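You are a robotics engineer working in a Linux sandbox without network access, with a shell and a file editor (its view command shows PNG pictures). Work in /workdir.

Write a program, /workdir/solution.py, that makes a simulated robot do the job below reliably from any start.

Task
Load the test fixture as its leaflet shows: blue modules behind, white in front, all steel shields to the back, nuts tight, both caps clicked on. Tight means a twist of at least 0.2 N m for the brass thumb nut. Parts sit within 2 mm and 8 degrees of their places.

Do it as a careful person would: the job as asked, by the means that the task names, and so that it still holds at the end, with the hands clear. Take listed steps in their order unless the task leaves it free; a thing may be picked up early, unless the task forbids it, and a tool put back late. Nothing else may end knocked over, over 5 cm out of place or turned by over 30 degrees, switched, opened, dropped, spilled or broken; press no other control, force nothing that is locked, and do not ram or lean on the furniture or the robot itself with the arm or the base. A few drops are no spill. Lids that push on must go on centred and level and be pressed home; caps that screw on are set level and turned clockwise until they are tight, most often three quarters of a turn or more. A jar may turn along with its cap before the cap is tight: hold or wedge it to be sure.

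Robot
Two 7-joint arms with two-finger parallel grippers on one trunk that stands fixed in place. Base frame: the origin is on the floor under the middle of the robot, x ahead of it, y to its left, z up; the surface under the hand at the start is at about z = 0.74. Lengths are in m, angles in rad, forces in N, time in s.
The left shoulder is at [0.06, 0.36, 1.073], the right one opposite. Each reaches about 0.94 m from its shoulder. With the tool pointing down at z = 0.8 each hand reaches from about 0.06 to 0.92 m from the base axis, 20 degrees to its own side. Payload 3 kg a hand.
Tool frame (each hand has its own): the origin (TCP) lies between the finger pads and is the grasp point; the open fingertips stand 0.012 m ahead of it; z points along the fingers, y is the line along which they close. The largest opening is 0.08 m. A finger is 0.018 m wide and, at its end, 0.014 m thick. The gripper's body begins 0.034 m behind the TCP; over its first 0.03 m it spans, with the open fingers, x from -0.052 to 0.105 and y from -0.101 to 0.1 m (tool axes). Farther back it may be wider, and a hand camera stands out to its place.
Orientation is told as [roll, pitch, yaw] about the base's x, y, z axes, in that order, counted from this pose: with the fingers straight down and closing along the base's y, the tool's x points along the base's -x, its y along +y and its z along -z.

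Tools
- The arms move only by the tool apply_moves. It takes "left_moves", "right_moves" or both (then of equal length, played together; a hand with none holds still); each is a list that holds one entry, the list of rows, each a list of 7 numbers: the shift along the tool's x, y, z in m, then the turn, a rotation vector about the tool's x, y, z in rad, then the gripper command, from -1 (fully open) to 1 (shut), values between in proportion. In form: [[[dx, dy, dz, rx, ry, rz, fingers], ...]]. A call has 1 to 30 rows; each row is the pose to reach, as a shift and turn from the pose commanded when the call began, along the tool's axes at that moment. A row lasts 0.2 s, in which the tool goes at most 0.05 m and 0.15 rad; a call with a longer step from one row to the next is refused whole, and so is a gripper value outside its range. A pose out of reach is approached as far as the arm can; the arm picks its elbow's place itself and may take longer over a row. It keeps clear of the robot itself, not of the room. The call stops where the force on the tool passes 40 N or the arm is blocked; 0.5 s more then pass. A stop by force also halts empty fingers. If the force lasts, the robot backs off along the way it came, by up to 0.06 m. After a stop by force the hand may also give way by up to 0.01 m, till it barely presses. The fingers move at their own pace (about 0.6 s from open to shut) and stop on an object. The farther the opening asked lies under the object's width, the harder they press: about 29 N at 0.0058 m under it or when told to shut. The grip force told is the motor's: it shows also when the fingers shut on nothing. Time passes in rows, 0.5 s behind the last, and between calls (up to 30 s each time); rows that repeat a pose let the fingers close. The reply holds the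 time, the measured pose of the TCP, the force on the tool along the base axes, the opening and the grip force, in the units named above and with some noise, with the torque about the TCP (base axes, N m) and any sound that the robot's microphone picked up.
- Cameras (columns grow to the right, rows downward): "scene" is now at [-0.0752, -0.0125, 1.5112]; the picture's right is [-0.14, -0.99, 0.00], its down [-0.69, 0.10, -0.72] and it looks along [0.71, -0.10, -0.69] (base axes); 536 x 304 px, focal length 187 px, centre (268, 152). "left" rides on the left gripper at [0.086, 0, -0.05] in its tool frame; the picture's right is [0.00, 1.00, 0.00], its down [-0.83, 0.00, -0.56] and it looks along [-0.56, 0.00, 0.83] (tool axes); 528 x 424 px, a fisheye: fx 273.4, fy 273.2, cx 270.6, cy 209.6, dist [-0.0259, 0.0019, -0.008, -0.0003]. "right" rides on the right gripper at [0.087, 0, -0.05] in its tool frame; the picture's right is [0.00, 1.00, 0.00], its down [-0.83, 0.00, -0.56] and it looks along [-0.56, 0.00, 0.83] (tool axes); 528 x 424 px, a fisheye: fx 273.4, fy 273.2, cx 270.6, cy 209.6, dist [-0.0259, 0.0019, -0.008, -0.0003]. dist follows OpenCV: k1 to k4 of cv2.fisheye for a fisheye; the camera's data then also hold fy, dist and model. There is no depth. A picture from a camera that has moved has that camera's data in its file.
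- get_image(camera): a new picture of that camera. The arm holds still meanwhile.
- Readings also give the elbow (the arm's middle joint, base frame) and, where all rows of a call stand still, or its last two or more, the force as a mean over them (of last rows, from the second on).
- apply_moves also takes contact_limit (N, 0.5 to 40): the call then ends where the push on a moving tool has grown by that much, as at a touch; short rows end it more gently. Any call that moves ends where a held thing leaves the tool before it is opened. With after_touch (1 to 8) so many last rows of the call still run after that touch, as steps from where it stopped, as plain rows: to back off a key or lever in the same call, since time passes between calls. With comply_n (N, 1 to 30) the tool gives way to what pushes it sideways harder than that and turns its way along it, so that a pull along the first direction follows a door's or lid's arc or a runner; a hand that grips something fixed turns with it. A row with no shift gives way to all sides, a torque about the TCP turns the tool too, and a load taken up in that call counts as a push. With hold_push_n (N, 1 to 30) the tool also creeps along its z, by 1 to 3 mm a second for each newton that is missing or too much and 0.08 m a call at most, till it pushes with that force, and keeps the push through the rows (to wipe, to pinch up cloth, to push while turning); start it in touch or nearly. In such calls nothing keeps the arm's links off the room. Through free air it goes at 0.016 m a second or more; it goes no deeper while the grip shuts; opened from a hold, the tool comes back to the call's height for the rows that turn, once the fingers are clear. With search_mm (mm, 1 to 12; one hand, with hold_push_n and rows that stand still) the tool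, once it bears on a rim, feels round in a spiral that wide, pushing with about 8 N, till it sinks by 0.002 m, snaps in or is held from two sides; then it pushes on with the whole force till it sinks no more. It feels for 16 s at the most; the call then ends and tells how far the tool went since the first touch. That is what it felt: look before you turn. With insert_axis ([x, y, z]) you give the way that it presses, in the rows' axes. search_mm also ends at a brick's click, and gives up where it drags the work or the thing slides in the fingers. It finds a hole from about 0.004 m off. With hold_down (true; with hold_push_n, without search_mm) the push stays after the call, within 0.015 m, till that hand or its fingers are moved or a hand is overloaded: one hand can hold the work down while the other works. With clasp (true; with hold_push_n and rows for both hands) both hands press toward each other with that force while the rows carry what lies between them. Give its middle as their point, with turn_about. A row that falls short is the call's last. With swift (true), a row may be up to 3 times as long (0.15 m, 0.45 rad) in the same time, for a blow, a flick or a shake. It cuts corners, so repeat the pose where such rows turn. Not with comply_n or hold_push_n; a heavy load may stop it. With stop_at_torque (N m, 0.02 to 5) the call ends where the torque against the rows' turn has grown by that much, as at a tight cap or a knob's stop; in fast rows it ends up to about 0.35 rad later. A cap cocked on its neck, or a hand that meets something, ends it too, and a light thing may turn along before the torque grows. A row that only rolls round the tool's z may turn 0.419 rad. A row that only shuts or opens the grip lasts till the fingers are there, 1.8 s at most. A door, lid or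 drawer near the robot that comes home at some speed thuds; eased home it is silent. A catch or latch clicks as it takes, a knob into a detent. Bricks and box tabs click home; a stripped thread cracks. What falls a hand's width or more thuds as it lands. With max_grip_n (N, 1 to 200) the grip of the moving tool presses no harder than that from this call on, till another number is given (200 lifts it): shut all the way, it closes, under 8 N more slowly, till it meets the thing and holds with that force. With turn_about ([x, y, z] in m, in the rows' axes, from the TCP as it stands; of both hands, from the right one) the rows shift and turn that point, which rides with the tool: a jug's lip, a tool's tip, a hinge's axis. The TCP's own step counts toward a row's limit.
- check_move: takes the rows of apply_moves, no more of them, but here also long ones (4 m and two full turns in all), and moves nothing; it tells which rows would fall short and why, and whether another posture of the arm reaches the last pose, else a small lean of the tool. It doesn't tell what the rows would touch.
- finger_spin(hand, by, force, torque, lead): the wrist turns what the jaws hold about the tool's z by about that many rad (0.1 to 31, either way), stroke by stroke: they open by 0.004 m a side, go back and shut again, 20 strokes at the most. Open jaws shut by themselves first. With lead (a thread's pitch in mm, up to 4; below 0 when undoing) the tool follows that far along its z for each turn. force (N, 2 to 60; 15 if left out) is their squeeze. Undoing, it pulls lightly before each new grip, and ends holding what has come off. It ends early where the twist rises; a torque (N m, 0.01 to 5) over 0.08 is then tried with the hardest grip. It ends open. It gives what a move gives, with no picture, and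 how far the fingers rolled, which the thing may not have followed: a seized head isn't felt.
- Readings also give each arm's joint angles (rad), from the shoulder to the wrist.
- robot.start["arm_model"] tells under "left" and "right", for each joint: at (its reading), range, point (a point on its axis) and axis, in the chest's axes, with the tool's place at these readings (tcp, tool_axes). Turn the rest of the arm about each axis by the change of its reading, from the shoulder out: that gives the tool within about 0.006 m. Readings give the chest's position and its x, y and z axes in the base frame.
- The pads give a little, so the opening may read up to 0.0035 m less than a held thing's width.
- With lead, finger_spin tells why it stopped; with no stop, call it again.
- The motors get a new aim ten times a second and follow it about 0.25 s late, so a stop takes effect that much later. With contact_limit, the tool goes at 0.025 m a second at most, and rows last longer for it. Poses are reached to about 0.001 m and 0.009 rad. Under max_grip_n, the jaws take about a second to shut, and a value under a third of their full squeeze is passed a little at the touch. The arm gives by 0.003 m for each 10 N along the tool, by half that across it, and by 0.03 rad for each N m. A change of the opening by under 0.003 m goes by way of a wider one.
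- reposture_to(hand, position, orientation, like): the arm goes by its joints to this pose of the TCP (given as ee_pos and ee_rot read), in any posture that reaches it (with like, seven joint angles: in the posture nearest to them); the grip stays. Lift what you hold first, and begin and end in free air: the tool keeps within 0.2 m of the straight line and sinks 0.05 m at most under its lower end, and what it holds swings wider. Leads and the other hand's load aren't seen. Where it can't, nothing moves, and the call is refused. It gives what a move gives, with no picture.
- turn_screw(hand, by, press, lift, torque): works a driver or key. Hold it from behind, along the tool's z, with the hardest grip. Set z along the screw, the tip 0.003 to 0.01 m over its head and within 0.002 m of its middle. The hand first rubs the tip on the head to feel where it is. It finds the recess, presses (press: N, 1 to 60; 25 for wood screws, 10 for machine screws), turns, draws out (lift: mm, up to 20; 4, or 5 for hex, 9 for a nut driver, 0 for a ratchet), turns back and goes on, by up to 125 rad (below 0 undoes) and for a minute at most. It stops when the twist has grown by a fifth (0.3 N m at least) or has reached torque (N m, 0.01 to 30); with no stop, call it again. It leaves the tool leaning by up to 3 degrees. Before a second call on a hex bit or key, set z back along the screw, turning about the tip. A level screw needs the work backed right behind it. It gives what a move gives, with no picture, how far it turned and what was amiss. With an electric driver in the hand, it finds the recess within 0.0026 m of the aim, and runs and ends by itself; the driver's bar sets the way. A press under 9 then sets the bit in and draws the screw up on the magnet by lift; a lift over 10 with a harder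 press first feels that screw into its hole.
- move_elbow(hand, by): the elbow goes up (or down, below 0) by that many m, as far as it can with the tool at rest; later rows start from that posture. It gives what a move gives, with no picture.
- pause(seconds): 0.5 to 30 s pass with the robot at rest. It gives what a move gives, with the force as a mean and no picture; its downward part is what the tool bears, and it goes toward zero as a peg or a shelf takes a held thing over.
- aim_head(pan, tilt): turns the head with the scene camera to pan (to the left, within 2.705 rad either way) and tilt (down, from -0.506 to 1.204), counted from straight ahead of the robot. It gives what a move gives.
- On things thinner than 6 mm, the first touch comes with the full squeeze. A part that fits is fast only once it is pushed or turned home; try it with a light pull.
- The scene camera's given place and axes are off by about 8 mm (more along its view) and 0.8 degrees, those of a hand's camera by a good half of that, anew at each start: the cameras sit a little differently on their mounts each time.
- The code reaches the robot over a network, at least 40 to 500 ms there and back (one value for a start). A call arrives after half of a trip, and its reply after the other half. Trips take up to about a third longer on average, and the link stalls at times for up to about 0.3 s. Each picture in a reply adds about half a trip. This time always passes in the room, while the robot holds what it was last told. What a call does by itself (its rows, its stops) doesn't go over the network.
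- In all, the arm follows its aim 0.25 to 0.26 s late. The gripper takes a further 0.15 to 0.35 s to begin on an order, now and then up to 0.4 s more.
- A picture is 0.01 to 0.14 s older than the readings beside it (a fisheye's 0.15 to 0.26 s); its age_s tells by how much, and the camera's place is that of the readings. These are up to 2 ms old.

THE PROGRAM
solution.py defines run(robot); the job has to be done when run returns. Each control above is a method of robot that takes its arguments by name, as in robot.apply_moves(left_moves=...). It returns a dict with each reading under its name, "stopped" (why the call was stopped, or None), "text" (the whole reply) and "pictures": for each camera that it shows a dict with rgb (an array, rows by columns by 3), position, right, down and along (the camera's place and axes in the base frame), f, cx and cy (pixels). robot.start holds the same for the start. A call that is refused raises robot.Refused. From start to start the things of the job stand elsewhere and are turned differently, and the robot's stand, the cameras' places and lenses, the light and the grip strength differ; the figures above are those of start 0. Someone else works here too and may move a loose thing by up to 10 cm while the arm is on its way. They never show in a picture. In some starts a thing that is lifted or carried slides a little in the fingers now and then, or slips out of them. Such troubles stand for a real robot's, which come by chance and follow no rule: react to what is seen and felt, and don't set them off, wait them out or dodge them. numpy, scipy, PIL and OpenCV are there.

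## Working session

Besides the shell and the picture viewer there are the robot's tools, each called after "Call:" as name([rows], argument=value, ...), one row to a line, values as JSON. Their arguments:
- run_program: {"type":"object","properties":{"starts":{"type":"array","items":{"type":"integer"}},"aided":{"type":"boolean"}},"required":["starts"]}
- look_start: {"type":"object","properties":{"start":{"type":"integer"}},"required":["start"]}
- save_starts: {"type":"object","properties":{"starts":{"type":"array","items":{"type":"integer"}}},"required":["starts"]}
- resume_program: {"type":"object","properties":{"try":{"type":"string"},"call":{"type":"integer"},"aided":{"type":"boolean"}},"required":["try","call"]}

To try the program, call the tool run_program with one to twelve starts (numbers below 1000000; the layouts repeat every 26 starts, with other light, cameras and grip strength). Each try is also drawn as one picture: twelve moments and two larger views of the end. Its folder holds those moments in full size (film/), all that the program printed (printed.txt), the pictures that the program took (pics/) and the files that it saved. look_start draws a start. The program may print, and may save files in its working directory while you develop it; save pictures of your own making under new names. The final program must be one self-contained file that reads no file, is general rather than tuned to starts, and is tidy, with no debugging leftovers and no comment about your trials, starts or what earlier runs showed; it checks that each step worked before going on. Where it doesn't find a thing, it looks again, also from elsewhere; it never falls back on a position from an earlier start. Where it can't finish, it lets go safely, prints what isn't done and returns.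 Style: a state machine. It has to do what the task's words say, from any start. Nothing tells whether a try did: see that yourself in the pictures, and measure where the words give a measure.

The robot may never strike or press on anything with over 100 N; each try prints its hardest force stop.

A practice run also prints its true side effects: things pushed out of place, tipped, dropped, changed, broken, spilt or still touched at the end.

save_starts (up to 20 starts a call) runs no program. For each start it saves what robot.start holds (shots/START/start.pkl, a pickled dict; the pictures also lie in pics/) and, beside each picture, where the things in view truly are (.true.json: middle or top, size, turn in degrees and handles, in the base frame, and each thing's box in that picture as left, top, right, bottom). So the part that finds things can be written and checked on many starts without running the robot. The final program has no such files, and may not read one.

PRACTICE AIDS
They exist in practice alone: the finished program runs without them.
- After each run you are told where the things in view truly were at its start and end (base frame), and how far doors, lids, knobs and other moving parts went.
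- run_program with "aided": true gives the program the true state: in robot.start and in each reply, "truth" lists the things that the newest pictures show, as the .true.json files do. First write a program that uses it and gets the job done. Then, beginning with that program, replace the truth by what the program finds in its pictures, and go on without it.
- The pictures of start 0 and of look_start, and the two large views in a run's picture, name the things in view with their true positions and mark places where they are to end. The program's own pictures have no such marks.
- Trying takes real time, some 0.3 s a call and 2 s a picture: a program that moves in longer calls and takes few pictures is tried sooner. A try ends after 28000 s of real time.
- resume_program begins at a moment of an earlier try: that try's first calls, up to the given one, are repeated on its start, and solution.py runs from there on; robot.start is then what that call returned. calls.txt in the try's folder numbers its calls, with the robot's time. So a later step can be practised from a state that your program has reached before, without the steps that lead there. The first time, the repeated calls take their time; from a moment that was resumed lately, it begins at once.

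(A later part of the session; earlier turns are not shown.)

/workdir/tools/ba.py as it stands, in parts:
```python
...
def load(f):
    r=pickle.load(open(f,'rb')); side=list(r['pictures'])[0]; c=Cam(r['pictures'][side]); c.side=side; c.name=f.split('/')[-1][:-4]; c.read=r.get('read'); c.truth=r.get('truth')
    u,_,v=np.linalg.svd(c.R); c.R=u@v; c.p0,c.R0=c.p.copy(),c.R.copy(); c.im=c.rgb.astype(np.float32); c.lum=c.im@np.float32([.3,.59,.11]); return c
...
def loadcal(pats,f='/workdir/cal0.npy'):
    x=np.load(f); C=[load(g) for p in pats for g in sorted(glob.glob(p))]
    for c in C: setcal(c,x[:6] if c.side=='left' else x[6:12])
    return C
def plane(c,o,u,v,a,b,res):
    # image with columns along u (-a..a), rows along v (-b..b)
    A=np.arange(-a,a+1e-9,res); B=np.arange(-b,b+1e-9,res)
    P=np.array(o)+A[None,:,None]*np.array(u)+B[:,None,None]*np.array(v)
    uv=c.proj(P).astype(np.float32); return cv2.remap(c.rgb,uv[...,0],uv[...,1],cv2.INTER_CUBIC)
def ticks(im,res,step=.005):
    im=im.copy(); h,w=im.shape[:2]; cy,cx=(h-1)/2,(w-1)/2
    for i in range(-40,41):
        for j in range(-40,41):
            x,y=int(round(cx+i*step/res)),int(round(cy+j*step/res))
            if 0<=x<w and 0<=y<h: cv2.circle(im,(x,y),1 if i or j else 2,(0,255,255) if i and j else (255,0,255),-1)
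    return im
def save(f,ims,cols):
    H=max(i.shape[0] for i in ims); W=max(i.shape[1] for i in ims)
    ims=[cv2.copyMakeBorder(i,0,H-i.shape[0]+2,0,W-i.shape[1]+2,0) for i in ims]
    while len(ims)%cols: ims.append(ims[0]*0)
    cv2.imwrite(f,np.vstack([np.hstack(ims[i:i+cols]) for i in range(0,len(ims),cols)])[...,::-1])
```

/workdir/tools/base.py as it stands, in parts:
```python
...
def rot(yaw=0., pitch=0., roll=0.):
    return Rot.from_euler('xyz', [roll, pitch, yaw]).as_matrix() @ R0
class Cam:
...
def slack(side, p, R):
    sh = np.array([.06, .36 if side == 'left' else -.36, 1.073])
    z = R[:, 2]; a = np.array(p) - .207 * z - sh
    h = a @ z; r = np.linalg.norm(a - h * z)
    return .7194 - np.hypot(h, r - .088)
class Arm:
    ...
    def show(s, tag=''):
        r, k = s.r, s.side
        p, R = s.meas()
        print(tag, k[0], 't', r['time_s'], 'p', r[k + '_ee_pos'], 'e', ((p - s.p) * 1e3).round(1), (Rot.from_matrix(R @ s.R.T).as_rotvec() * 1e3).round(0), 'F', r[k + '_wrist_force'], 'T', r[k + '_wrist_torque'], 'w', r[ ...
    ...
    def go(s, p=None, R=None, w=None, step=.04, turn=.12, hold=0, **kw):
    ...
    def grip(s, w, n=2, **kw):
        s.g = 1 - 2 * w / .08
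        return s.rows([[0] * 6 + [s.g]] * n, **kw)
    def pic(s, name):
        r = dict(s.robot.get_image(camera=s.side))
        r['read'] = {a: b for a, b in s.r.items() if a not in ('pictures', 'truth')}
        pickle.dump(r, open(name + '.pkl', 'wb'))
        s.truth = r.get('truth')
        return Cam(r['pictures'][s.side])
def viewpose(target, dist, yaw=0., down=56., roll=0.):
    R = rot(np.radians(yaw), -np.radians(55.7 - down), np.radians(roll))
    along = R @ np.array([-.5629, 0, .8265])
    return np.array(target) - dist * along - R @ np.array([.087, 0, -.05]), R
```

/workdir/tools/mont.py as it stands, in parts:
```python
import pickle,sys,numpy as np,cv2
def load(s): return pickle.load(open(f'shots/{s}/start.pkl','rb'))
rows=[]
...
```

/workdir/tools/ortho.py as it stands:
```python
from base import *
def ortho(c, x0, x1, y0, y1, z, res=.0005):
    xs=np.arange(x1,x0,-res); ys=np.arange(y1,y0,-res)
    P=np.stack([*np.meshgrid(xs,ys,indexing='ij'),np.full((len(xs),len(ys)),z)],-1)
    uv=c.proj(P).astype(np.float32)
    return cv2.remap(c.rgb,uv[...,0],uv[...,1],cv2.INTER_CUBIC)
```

View /workdir/view/a.png

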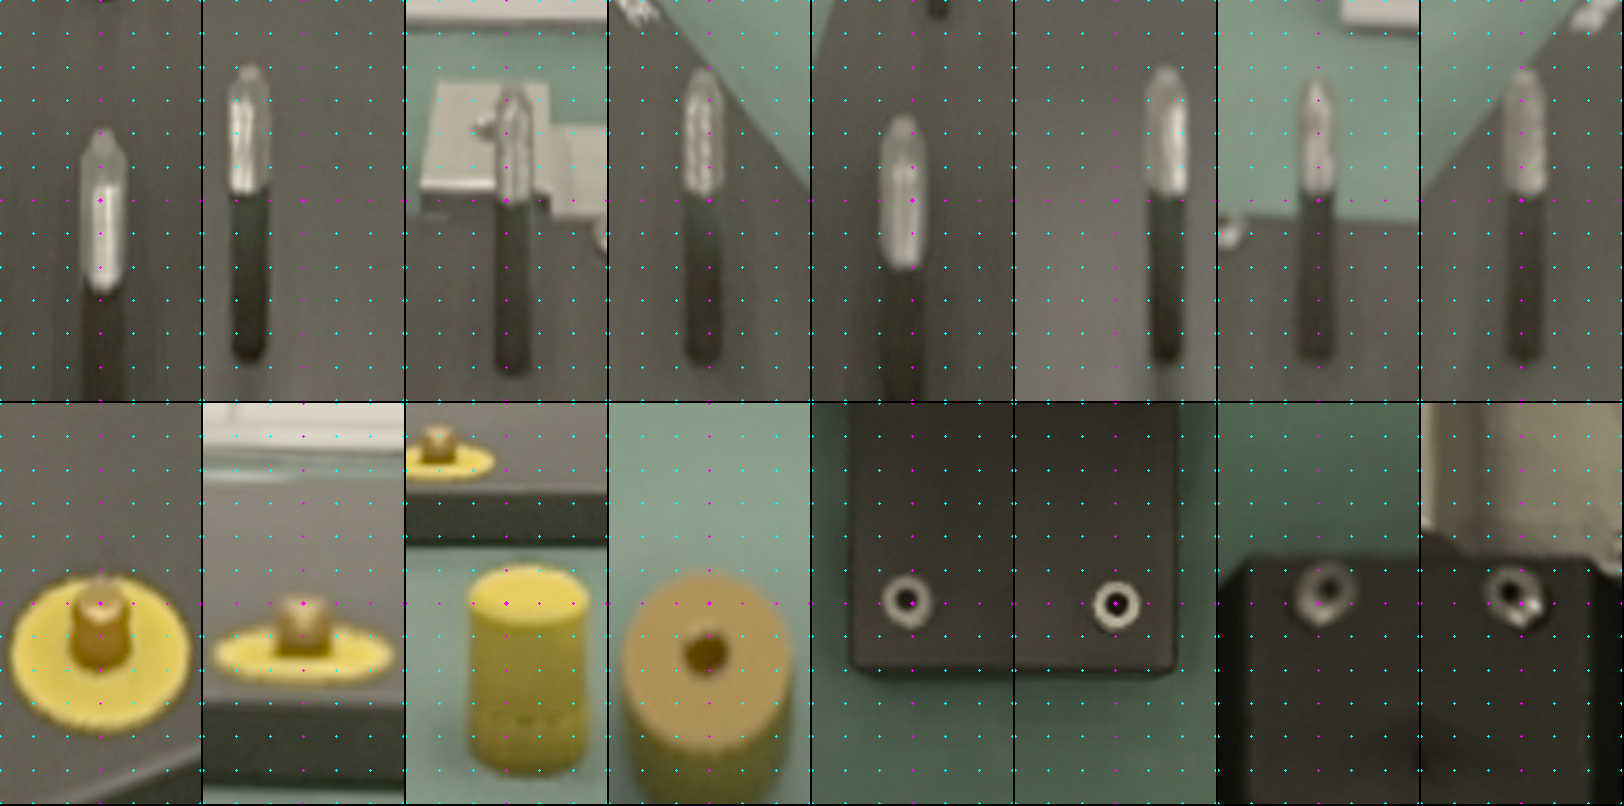

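```bash
cd /workdir; cat > /tmp/t.py <<'E'
import sys; sys.path.insert(0,'tools')
from ba import *
D={c.name:c for c in loadcal(['runs/005_start0/[lr]??.pkl','runs/004_start0/*.pkl'])}
def top(n,o,yaw,a,b,res=.00016):
    y=np.radians(yaw); u=[np.cos(y),np.sin(y),0]; v=[np.sin(y),-np.cos(y),0]
    return ticks(plane(D[n],o,u,v,a,b,res),res)
ims=[top('nest1',[.81,-.393,.751],-100,.14,.022),top('nest0',[.81,-.393,.757],-100,.14,.022),top('r13',[.81,-.393,.751],-100,.14,.022),top('r12',[.81,-.393,.751],-100,.14,.022),top('nest0',[.728,-.381,.7505],-93,.14,.012)]
save('view/a.png',ims,1)
c=D['nest1']; a=cv2.resize(c.rgb[::-1,::-1][150:300,150:510],None,fx=4.5,fy=4.5,interpolation=cv2.INTER_CUBIC)
c=D['r12']; b=cv2.resize(c.rgb[::-1,::-1][130:420,200:520],None,fx=2.6,fy=2.6,interpolation=cv2.INTER_CUBIC)
c=D['l13']; d=cv2.resize(c.rgb[::-1,::-1][150:295,180:340],None,fx=5.2,fy=5.2,interpolation=cv2.INTER_CUBIC)
save('view/b.png',[a,np.hstack([b,d])],1)
E
python3 /tmp/t.py
```

```text
(no output)
```

View /workdir/view/a.png

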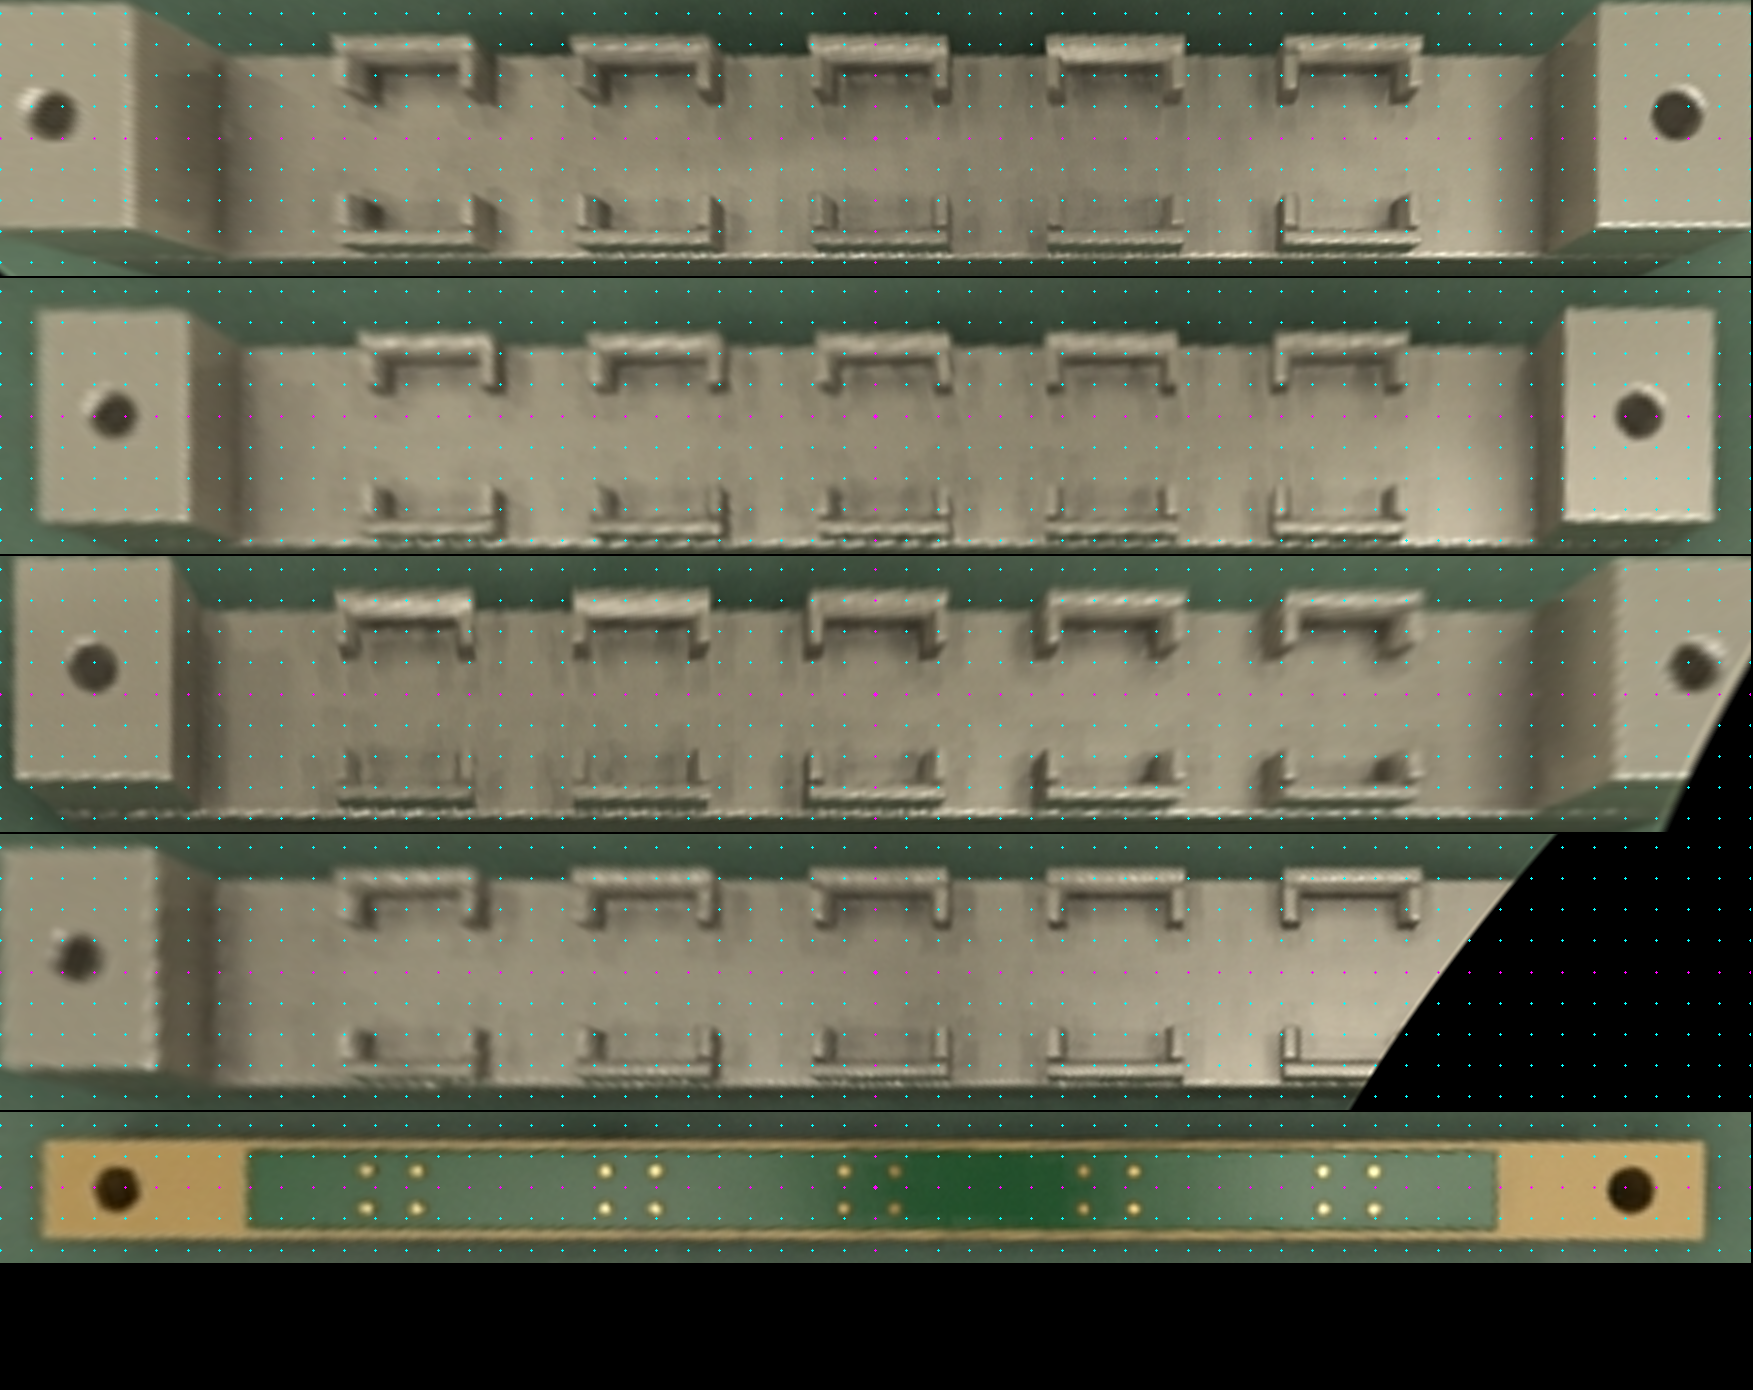

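View /workdir/view/b.png

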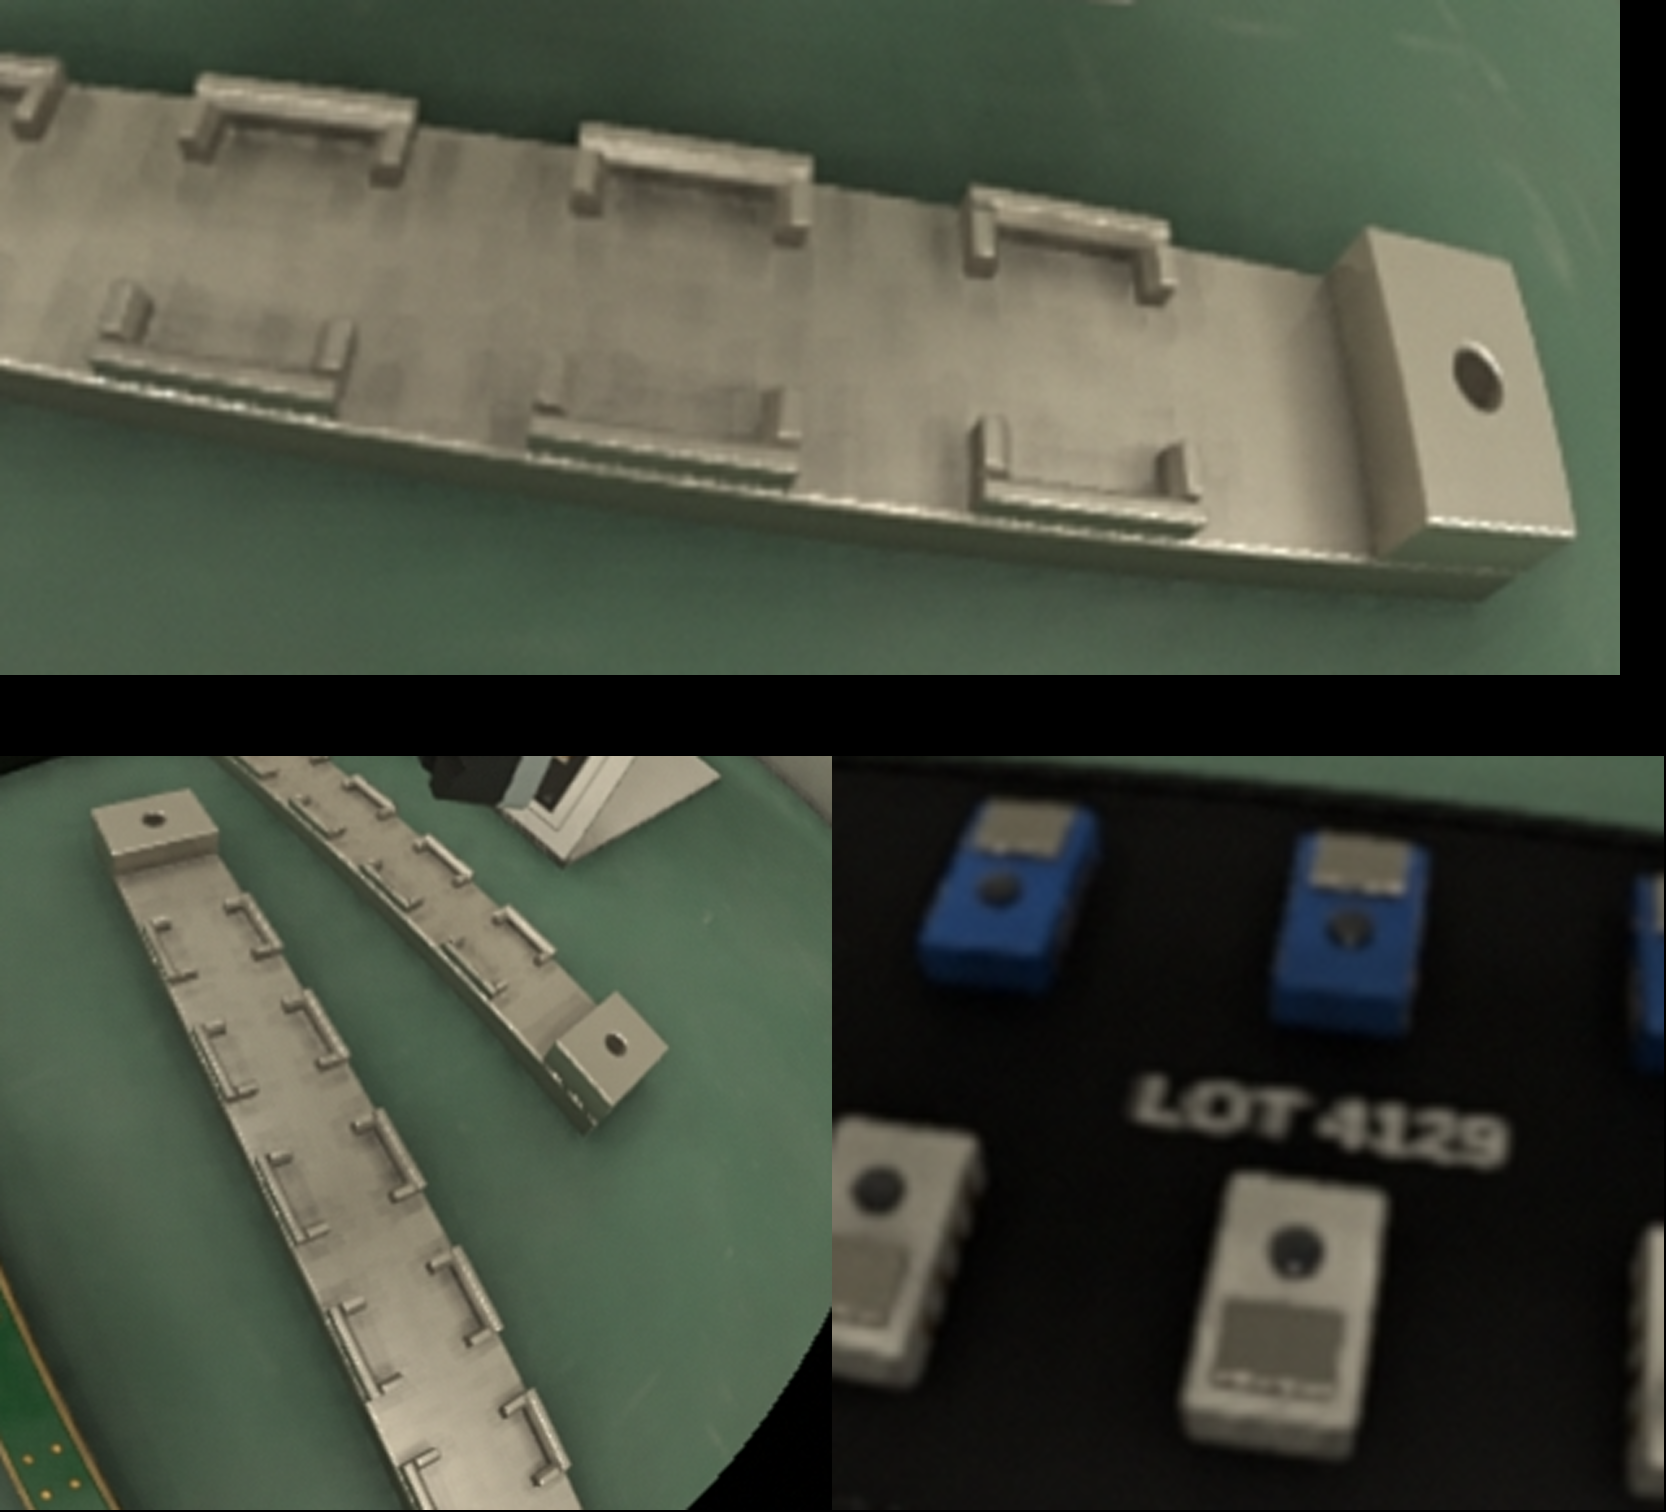

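```bash
cd /workdir; cat > /tmp/t.py <<'E'
import sys; sys.path.insert(0,'tools')
from base import *
np.set_printoptions(linewidth=200,suppress=True)
D=np.radians
TH=[0,5,10,15,20,25,30,35,40]
print('pitch',TH)
for x in (.7772,.8498):
  for k in range(-2,3):
    p=[x,-.0505+k*.038,.775]
    print('pocket',np.round(p,3),*[(s[0],[int(1e3*slack(s,p,rot(0,-D(t)))) for t in TH]) for s in ('left','right')])
print('bar back: s, phi -> slack for theta 0,3,5,7,9,11')
for z in (.765,.782):
  for s in (0,.019,.038,.057,.076,.095):
    print(z,s,*[(ph,[int(1e3*slack('right',[.8498,-.0505-s,z],Rot.from_euler('xy',[D(ph),-D(t)]).as_matrix()@rot(D(-90)))) for t in (0,3,5,7,9,11)]) for ph in (0,10,20,30)])
for s,p in (('left',[.8498,.0715,.792]),('right',[.8498,-.1725,.792])):
    for t in (10,15,20,25,30,35):
        Y=[y for y in range(-150,150) if slack(s,p,rot(D(y),-D(t)))>.006]
        print(s,t,(Y[0],Y[-1]) if Y else None)
E
python3 /tmp/t.py
cat tools/base.py > solution.py; cat >> solution.py <<'E'
def run(robot):
    r = Arm(robot, 'right'); l = Arm(robot, 'left')
    l.go(*viewpose([.55, -.1, 1.0], .30, -90, 5), hold=1); l.show()
    r.r = l.r
    for y in (0, -90, -150):
        r.go([.55, -.1, .96], rot(np.radians(y)), w=.03, hold=1); r.show(); l.r = r.r; l.pic('h%d' % -y); print(r.r['right_joint angles'])
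    l.go(*viewpose([.55, -.1, .96], .24, -90, 5), hold=1); l.show(); r.r = l.r
    r.go([.55, -.1, .96], rot(np.radians(-150)), w=.03, hold=1)
    l.go([.55, .4, 1.0], rot())
    r.r = l.r
    print(robot.check_move(right_moves=[[[.4, 0, 0, 0, 0, 0, 0], [0, 0, 0, 0, 0, 2, 0]]]))
E
```

```text
pitch [0, 5, 10, 15, 20, 25, 30, 35, 40]
pocket [ 0.777 -0.126  0.775] ('l', [-64, -50, -38, -26, -15, -6, 1, 7, 13]) ('r', [46, 62, 76, 89, 101, 111, 119, 125, 129])
pocket [ 0.777 -0.088  0.775] ('l', [-43, -29, -16, -5, 5, 14, 22, 29, 34]) ('r', [34, 49, 63, 76, 88, 97, 105, 112, 116])
pocket [ 0.777 -0.05   0.775] ('l', [-24, -10, 2, 15, 25, 35, 43, 50, 55]) ('r', [20, 35, 49, 61, 73, 82, 90, 97, 102])
pocket [ 0.777 -0.013  0.775] ('l', [-6, 8, 21, 33, 44, 54, 62, 69, 74]) ('r', [4, 19, 33, 45, 56, 66, 74, 80, 85])
pocket [0.777 0.025 0.775] ('l', [10, 25, 38, 51, 62, 72, 80, 86, 91]) ('r', [-12, 1, 15, 27, 38, 48, 56, 62, 67])
pocket [ 0.85  -0.126  0.775] ('l', [-125, -110, -97, -85, -74, -65, -56, -49, -44]) ('r', [-21, -6, 8, 21, 33, 44, 52, 59, 64])
pocket [ 0.85  -0.088  0.775] ('l', [-105, -91, -78, -65, -54, -44, -36, -29, -23]) ('r', [-33, -17, -3, 9, 21, 31, 40, 47, 52])
pocket [ 0.85  -0.05   0.775] ('l', [-87, -73, -59, -46, -35, -25, -17, -10, -4]) ('r', [-46, -30, -16, -3, 8, 18, 26, 33, 38])
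pocket [ 0.85  -0.013  0.775] ('l', [-71, -56, -42, -29, -18, -8, 0, 7, 12]) ('r', [-60, -45, -31, -18, -7, 2, 11, 18, 23])
pocket [0.85  0.025 0.775] ('l', [-55, -40, -26, -13, -1, 8, 16, 23, 28]) ('r', [-76, -61, -47, -35, -23, -13, -5, 1, 6])
bar back: s, phi -> slack for theta 0,3,5,7,9,11
0.765 0 (0, [-47, -38, -32, -26, -20, -15]) (10, [-36, -27, -21, -16, -10, -5]) (20, [-27, -19, -14, -9, -4, 0]) (30, [-22, -14, -9, -5, 0, 3])
0.765 0.019 (0, [-40, -31, -25, -19, -14, -8]) (10, [-30, -21, -15, -10, -4, 0]) (20, [-22, -14, -8, -3, 1, 6]) (30, [-17, -9, -4, 0, 4, 8])
0.765 0.038 (0, [-34, -25, -19, -13, -7, -2]) (10, [-24, -15, -9, -4, 1, 6]) (20, [-17, -9, -3, 1, 6, 11]) (30, [-13, -5, 0, 4, 9, 13])
0.765 0.057 (0, [-28, -19, -13, -7, -1, 4]) (10, [-19, -10, -4, 1, 6, 11]) (20, [-13, -4, 1, 6, 11, 16]) (30, [-9, -1, 3, 8, 13, 17])
0.765 0.076 (0, [-23, -13, -7, -1, 4, 9]) (10, [-14, -5, 0, 6, 11, 16]) (20, [-8, 0, 5, 10, 15, 20]) (30, [-5, 2, 7, 12, 17, 21])
0.765 0.095 (0, [-17, -8, -2, 3, 9, 15]) (10, [-10, -1, 4, 10, 16, 21]) (20, [-5, 3, 9, 14, 19, 24]) (30, [-2, 5, 10, 15, 20, 25])
0.782 0 (0, [-45, -36, -30, -24, -18, -12]) (10, [-34, -25, -19, -13, -8, -2]) (20, [-25, -16, -11, -6, -1, 3]) (30, [-19, -11, -6, -1, 2, 7])
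0.782 0.019 (0, [-38, -29, -23, -17, -11, -5]) (10, [-28, -19, -13, -7, -1, 3]) (20, [-20, -11, -5, 0, 4, 9]) (30, [-14, -6, -1, 3, 7, 12])
0.782 0.038 (0, [-32, -22, -16, -10, -5, 0]) (10, [-22, -13, -7, -1, 3, 9]) (20, [-15, -6, 0, 4, 9, 14]) (30, [-10, -2, 2, 7, 12, 16])
0.782 0.057 (0, [-26, -16, -10, -4, 1, 6]) (10, [-17, -7, -2, 3, 9, 14]) (20, [-10, -1, 3, 9, 14, 19]) (30, [-6, 1, 6, 11, 16, 21])
0.782 0.076 (0, [-20, -11, -5, 0, 6, 12]) (10, [-12, -3, 2, 8, 14, 19]) (20, [-6, 2, 8, 13, 18, 24]) (30, [-2, 5, 10, 15, 20, 25])
0.782 0.095 (0, [-15, -6, 0, 6, 12, 17]) (10, [-8, 1, 7, 13, 19, 24]) (20, [-2, 6, 12, 17, 22, 28]) (30, [0, 8, 13, 18, 23, 28])
left 10 None
left 15 (-42, 2)
left 20 (-63, 23)
left 25 (-72, 32)
left 30 (-77, 36)
left 35 (-79, 39)
right 10 (-50, 76)
right 15 (-57, 84)
right 20 (-60, 87)
right 25 (-62, 88)
right 30 (-62, 89)
right 35 (-63, 89)
```

Call:
run_program(starts=[7], aided=true)

```text
start 7: the program ran to its end; ended at 20 s after 11 calls; force stops 0; side effects: none; picture: runs/006_start7/film.png
truly, at the start (base frame, m): nest bar middle [0.934, -0.345, 0.749], turned -67.0 degrees; contact bar middle [0.729, -0.358, 0.746], turned -94.0 degrees; blue sensor module middle [0.829, 0.343, 0.748], turned -91.0 degrees; blue sensor module middle [0.828, 0.302, 0.748], turned -91.0 degrees; blue sensor module middle [0.827, 0.261, 0.748], turned -91.0 degrees; blue sensor module middle [0.826, 0.22, 0.748], turned -91.0 degrees; blue sensor module middle [0.825, 0.179, 0.748], turned -91.0 degrees; nest bar middle [0.787, -0.361, 0.749], turned -89.0 degrees; contact bar middle [0.673, -0.321, 0.746], turned -94.0 degrees; white sensor module middle [0.777, 0.344, 0.748], turned 89.0 degrees; white sensor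 module middle [0.776, 0.303, 0.748], turned 89.0 degrees; white sensor module middle [0.775, 0.262, 0.748], turned 89.0 degrees; white sensor module middle [0.774, 0.221, 0.748], turned 89.0 degrees; white sensor module middle [0.773, 0.18, 0.748], turned 89.0 degrees; brass thumb nut middle [0.633, 0.25, 0.747], turned -114.0 degrees; brass thumb nut middle [0.645, 0.298, 0.747], turned -80.0 degrees
truly, at the end (base frame, m): nest bar middle [0.934, -0.345, 0.749], turned -67.0 degrees; contact bar middle [0.729, -0.358, 0.746], turned -94.0 degrees; nest bar middle [0.787, -0.361, 0.749], turned -89.0 degrees; contact bar middle [0.673, -0.321, 0.746], turned -94.0 degrees; brass thumb nut middle [0.633, 0.25, 0.747], turned -114.0 degrees; brass thumb nut middle [0.645, 0.298, 0.747], turned -80.0 degrees; brass thumb nut middle [0.648, 0.069, 0.747], turned -66.0 degrees; red coding cap middle [0.703, -0.092, 0.752], turned -122.0 degrees; yellow coding cap middle [0.623, 0.013, 0.752], turned -103.0 degrees; flat module tray middle [0.801, 0.262, 0.743], turned -91.0 degrees; blue t-shirt middle [0.655, 0.754, 0.755], its own corners (two of the hem, then the upper outer ends) [[0.94, 0.835, 0.742], [0.948, 0.794, 0.755], [0.603, 0.929, 0.752], [0.598, 0.928, 0.741]], the middle of its top edge [0.499, 0.774, 0.752], 31% lying open
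 at the shoulder); short by 0.396 m and 0.0 rad; another posture of the arm reaches the last pose)', 'truth': [{'name': 'nest bar', 'centre': [0.934, -0.345, 0.749], 'size': [0.268, 0.034, 0.017], 'yaw': -67.0, 'tilt': 0, 'foot_top_z': [0.74, 0.757]}, {'name': 'contact bar', 'centre': [0.729, -0.358, 0.746], 'size': [0.268, 0.016, 0.011], 'yaw': -94.0, 'tilt': 0, 'foot_top_z': [0.74, 0.751]}, {'name': 'blue sensor module', 'centre': [0.829, 0.343, 0.748], 'size': [0.015, 0.026, 0.009], 'yaw': -91.0, 'tilt': 0, 'foot_top_z': [0.744, 0.753]}, {'name': 'blue sensor module', 'centre': [0.828, 0.302, 0.748], 'size': [0.015, 0.026, 0.009], 'yaw': -91.0, 'tilt': 0, 'foot_top_z': [0.744, 0.753]}, {'name': 'blue sensor module', 'centre': [0.827, 0.261, 0.748], 'size': [0.015, 0.026, 0.009], 'yaw': -91.0, 'tilt': 0, 'foot_top_z': [0.744, 0.753]}, {'name': 'blue sensor module', 'centre': [0.826, 0.22, 0.748], 'size': [0.015, 0.026, 0.009], 'yaw': -91.0, 'tilt': 0, 'foot_top_z': [0.744, 0.753]}, {'name': 'blue sensor module', 'centre': [0.825, 0.179, 0.748], 'size': [0.015, 0.026, 0.009], 'yaw': -91.0, 'tilt': 0, 'foot_top_z': [0.744, 0.753]}, {'name': 'nest bar', 'centre': [0.787, -0.361, 0.749], 'size': [0.268, 0.034, 0.017], 'yaw': -89.0, 'tilt': 0, 'foot_top_z': [0.74, 0.757]}, {'name': 'contact bar', 'centre': [0.673, -0.321, 0.746], 'size': [0.268, 0.016, 0.011], 'yaw': -94.0, 'tilt': 0, 'foot_top_z': [0.74, 0.751]}, {'name': 'white sensor module', 'centre': [0.777, 0.344, 0.748], 'size': [0.015, 0.026, 0.009], 'yaw': 89.0, 'tilt': 0, 'foot_top_z': [0.744, 0.753]}, {'name': 'white sensor module', 'centre': [0.776, 0.303, 0.748], 'size': [0.015, 0.026, 0.009], 'yaw': 89.0, 'tilt': 0, 'foot_top_z': [0.744, 0.753]}, {'name': 'white sensor module', 'centre': [0.775, 0.262, 0.748],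 'size': [0.015, 0.026, 0.009], 'yaw': 89.0, 'tilt': 0, 'foot_top_z': [0.744, 0.753]}, {'name': 'white sensor module', 'centre': [0.774, 0.221, 0.748], 'size': [0.015, 0.026, 0.009], 'yaw': 89.0, 'tilt': 0, 'foot_top_z': [0.744, 0.753]}, {'name': 'white sensor module', 'centre': [0.773, 0.18, 0.748], 'size': [0.015, 0.026, 0.009], 'yaw': 89.0, 'tilt': 0, 'foot_top_z': [0.744, 0.753]}, {'name': 'brass thumb nut', 'centre': [0.633, 0.25, 0.747], 'size': [0.026, 0.025, 0.015], 'yaw': -114.0, 'tilt': 0, 'foot_top_z': [0.74, 0.755]}, {'name': 'brass thumb nut', 'centre': [0.645, 0.298, 0.747], 'size': [0.026, 0.025, 0.015], 'yaw': -80.0, 'tilt': 0, 'foot_top_z': [0.74, 0.755]}], 'pictures': {}}
```

```bash
cd /workdir; cut -c1-600 runs/006_start7/printed.txt; cat > /tmp/t.py <<'E'
import sys; sys.path.insert(0,'tools')
from ba import *
ims=[]
for n in ('h0','h90'):
    c=load(f'runs/006_start7/{n}.pkl'); p=np.array(c.read['right_ee_pos'])
    ims.append(ticks(plane(c,p+[0,0,.06],[-1,0,0],[0,0,-1],.14,.09,.0004),.0004,.02))
save('view/a.png',ims,2)
ims=[]
for s in range(26):
    d=pickle.load(open(f'shots/{s}/start.pkl','rb'))
    c=Cam(d['pictures']['left'])
    im=ortho(c,.54,1.0,-.3,.48,.745,.0022)
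    cv2.putText(im,str(s),(4,14),0,.5,(255,255,0),1)
    ims.append(im)
save('view/b.png',ims[:25],5)
E
python3 /tmp/t.py
```

```text
 l t 3.8 p [0.5503, 0.1049, 1.0629] e [ 0.3 -0.1  0.9] [-0. -2.  1.] F [0.4, -0.2, 0.5] T [0.01, -0.01, 0.0] w 0.08 g 0.0  
 r t 5.8 p [0.5498, -0.0996, 0.9613] e [-0.2  0.4  1.3] [ 0.  2. -2.] F [0.2, -0.5, 0.4] T [-0.01, 0.01, 0.01] w 0.0303 g 0.1  
[0.291, 0.161, 0.201, 2.171, -0.042, 0.815, 0.52]
 r t 9.6 p [0.5498, -0.1005, 0.959] e [-0.2 -0.5 -1. ] [ 0. -2.  2.] F [-0.4, 0.3, 0.6] T [0.03, -0.01, 0.02] w 0.0303 g 0.1  
[0.41, 0.161, 0.079, 2.175, -0.019, 0.806, 2.07]
 r t 13.1 p [0.5499, -0.1009, 0.9595] e [-0.1 -0.9 -0.5] [  1.  -2. 227.] F [0.3, -0.1, 1.0] T [-0.01, 0.02, 0.01] w 0.0303 g 0.0  
[1.733, 1.648, -1.812, 2.056, 1.527, 1.819, 2.07]
 l t 14.4 p [0.5514, 0.0469, 1.0154] e [ 1.4  1.6 -1.3] [ 2.  2. -1.] F [0.7, -0.1, 1.4] T [0.06, 0.02, 0.01] w 0.08 g 0.1  
{'stopped': None, 'text': 'right hand would fall short: row 1, 2 (row 1: joint 2, 7 at its end (1 is at the shoulder); short by 0.396 m and 0.0 rad; another posture of the arm reaches the last pose)', 'right hand would fall short': 'row 1, 2 (row 1: joint 2, 7 at its end (1 is at the shoulder); short by 0.396 m and 0.0 rad; another posture of the arm reaches the last pose)', 'truth': [{'name': 'nest bar', 'centre': [0.934, -0.345, 0.749], 'size': [0.268, 0.034, 0.017], 'yaw': -67.0, 'tilt': 0, 'foot_top_z': [0.74, 0.757]}, {'name': 'contact bar', 'centre': [0.729, -0.358, 0.746], 'size': [0.26
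```

View /workdir/view/a.png

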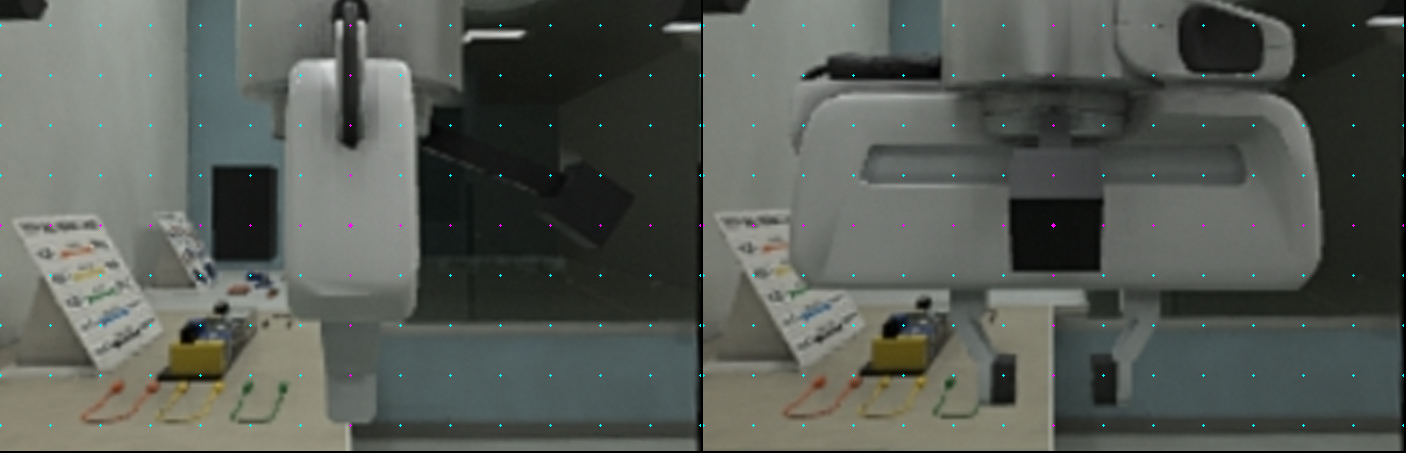

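View /workdir/view/b.png

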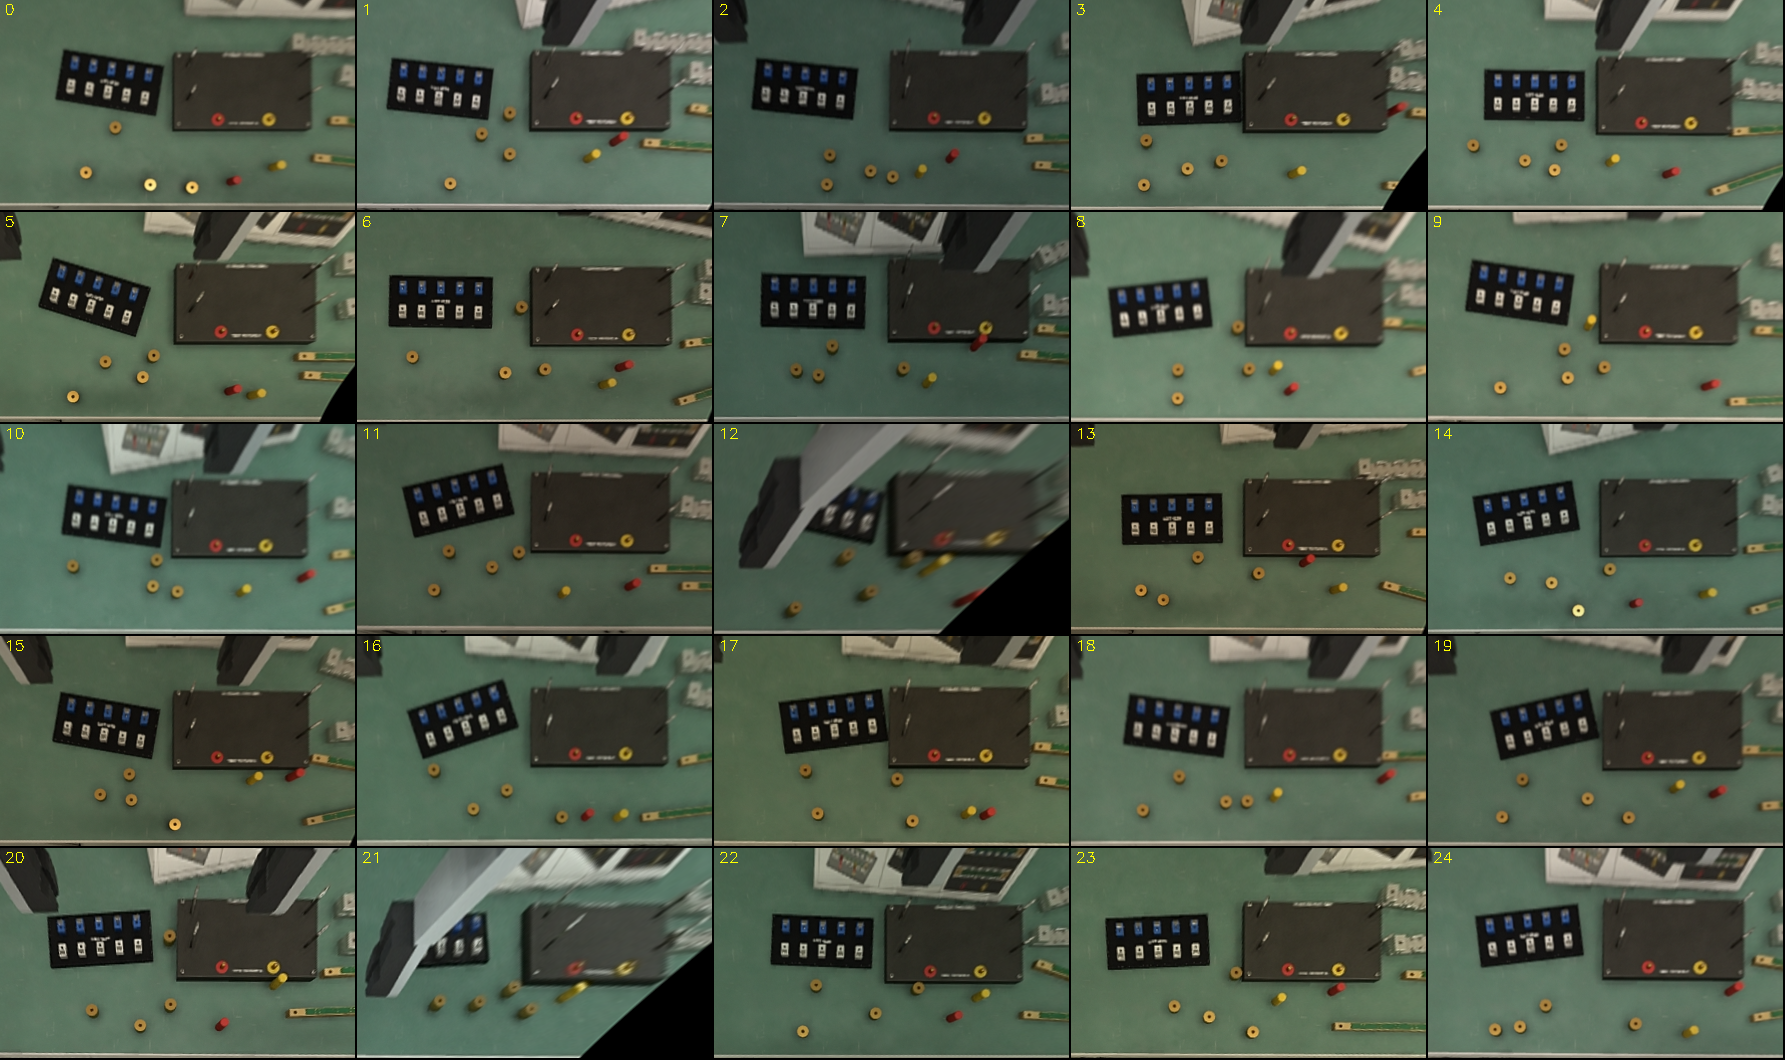

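```bash
cd /workdir; cat >> tools/base.py <<'E'
D = np.radians
def Rz(a): return Rot.from_euler('z', a).as_matrix()
def near(T, name, p):
    return min((t for t in T if name in t['name']), key=lambda t: np.linalg.norm(np.array(t['centre'])[:2] - np.array(p)[:2]))
def tr(a, name, p=None):
    t = near(a.r['truth'], name, a.p if p is None else p); print('      TRUE', t['centre'], t['yaw'], t['tilt'], t['foot_top_z'], t['size']); return t
E
cat tools/base.py > solution.py; cat >> solution.py <<'E'
def run(robot):
    r = Arm(robot, 'right'); l = Arm(robot, 'left')
    l.go(*viewpose([.8, -.3, .76], .5, -70, 25), hold=1); l.show(); r.r = l.r
    def wait(t): r.r = robot.pause(seconds=t); r.show('wait')
    for name, at, s, R, z, w in [('nest', [.81, -.39], .122, rot(0, -D(15)), .763, .036),
                    ('nest', [.81, -.39], .057, Rot.from_euler('xy', [D(20), -D(7)]).as_matrix() @ rot(D(90)), .759, .044),
                    ('contact', [.73, -.38], .057, Rot.from_euler('xy', [D(20), -D(7)]).as_matrix() @ rot(D(90)), .758, .026),
                    ('contact', [.73, -.38], .095, Rot.from_euler('xy', [D(0), -D(10)]).as_matrix() @ rot(D(90)), .757, .026)]:
        t = tr(r, name, at); Y = Rz(D(t['yaw'] + 90)); p = np.array(t['centre']) + Y @ [0, -s, 0]; p[2] = z; R = Y @ R
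        p[:2] -= R[:2, 2] * .009
        r.go(p + [0, 0, .05], R, w=w); r.go(p + [0, 0, .02], hold=1); r.show('above'); wait(1)
        r.go(p, step=.004, contact_limit=4); r.show('down'); r.pic(name + '%d_a' % (s * 1000))
        r.grip(0); r.show('shut'); tr(r, name, at)
        r.go(p + [0, 0, .04], step=.005, hold=3); r.show('up'); tr(r, name, at); r.pic(name + '%d_b' % (s * 1000))
        for k in (2, 20): wait(k); tr(r, name, at)
        r.pic(name + '%d_c' % (s * 1000))
        r.go(p, step=.004, contact_limit=6); r.show('down'); tr(r, name, at)
        r.grip(w); r.go(p + [0, 0, .06])
E
```

```text
(no output)
```

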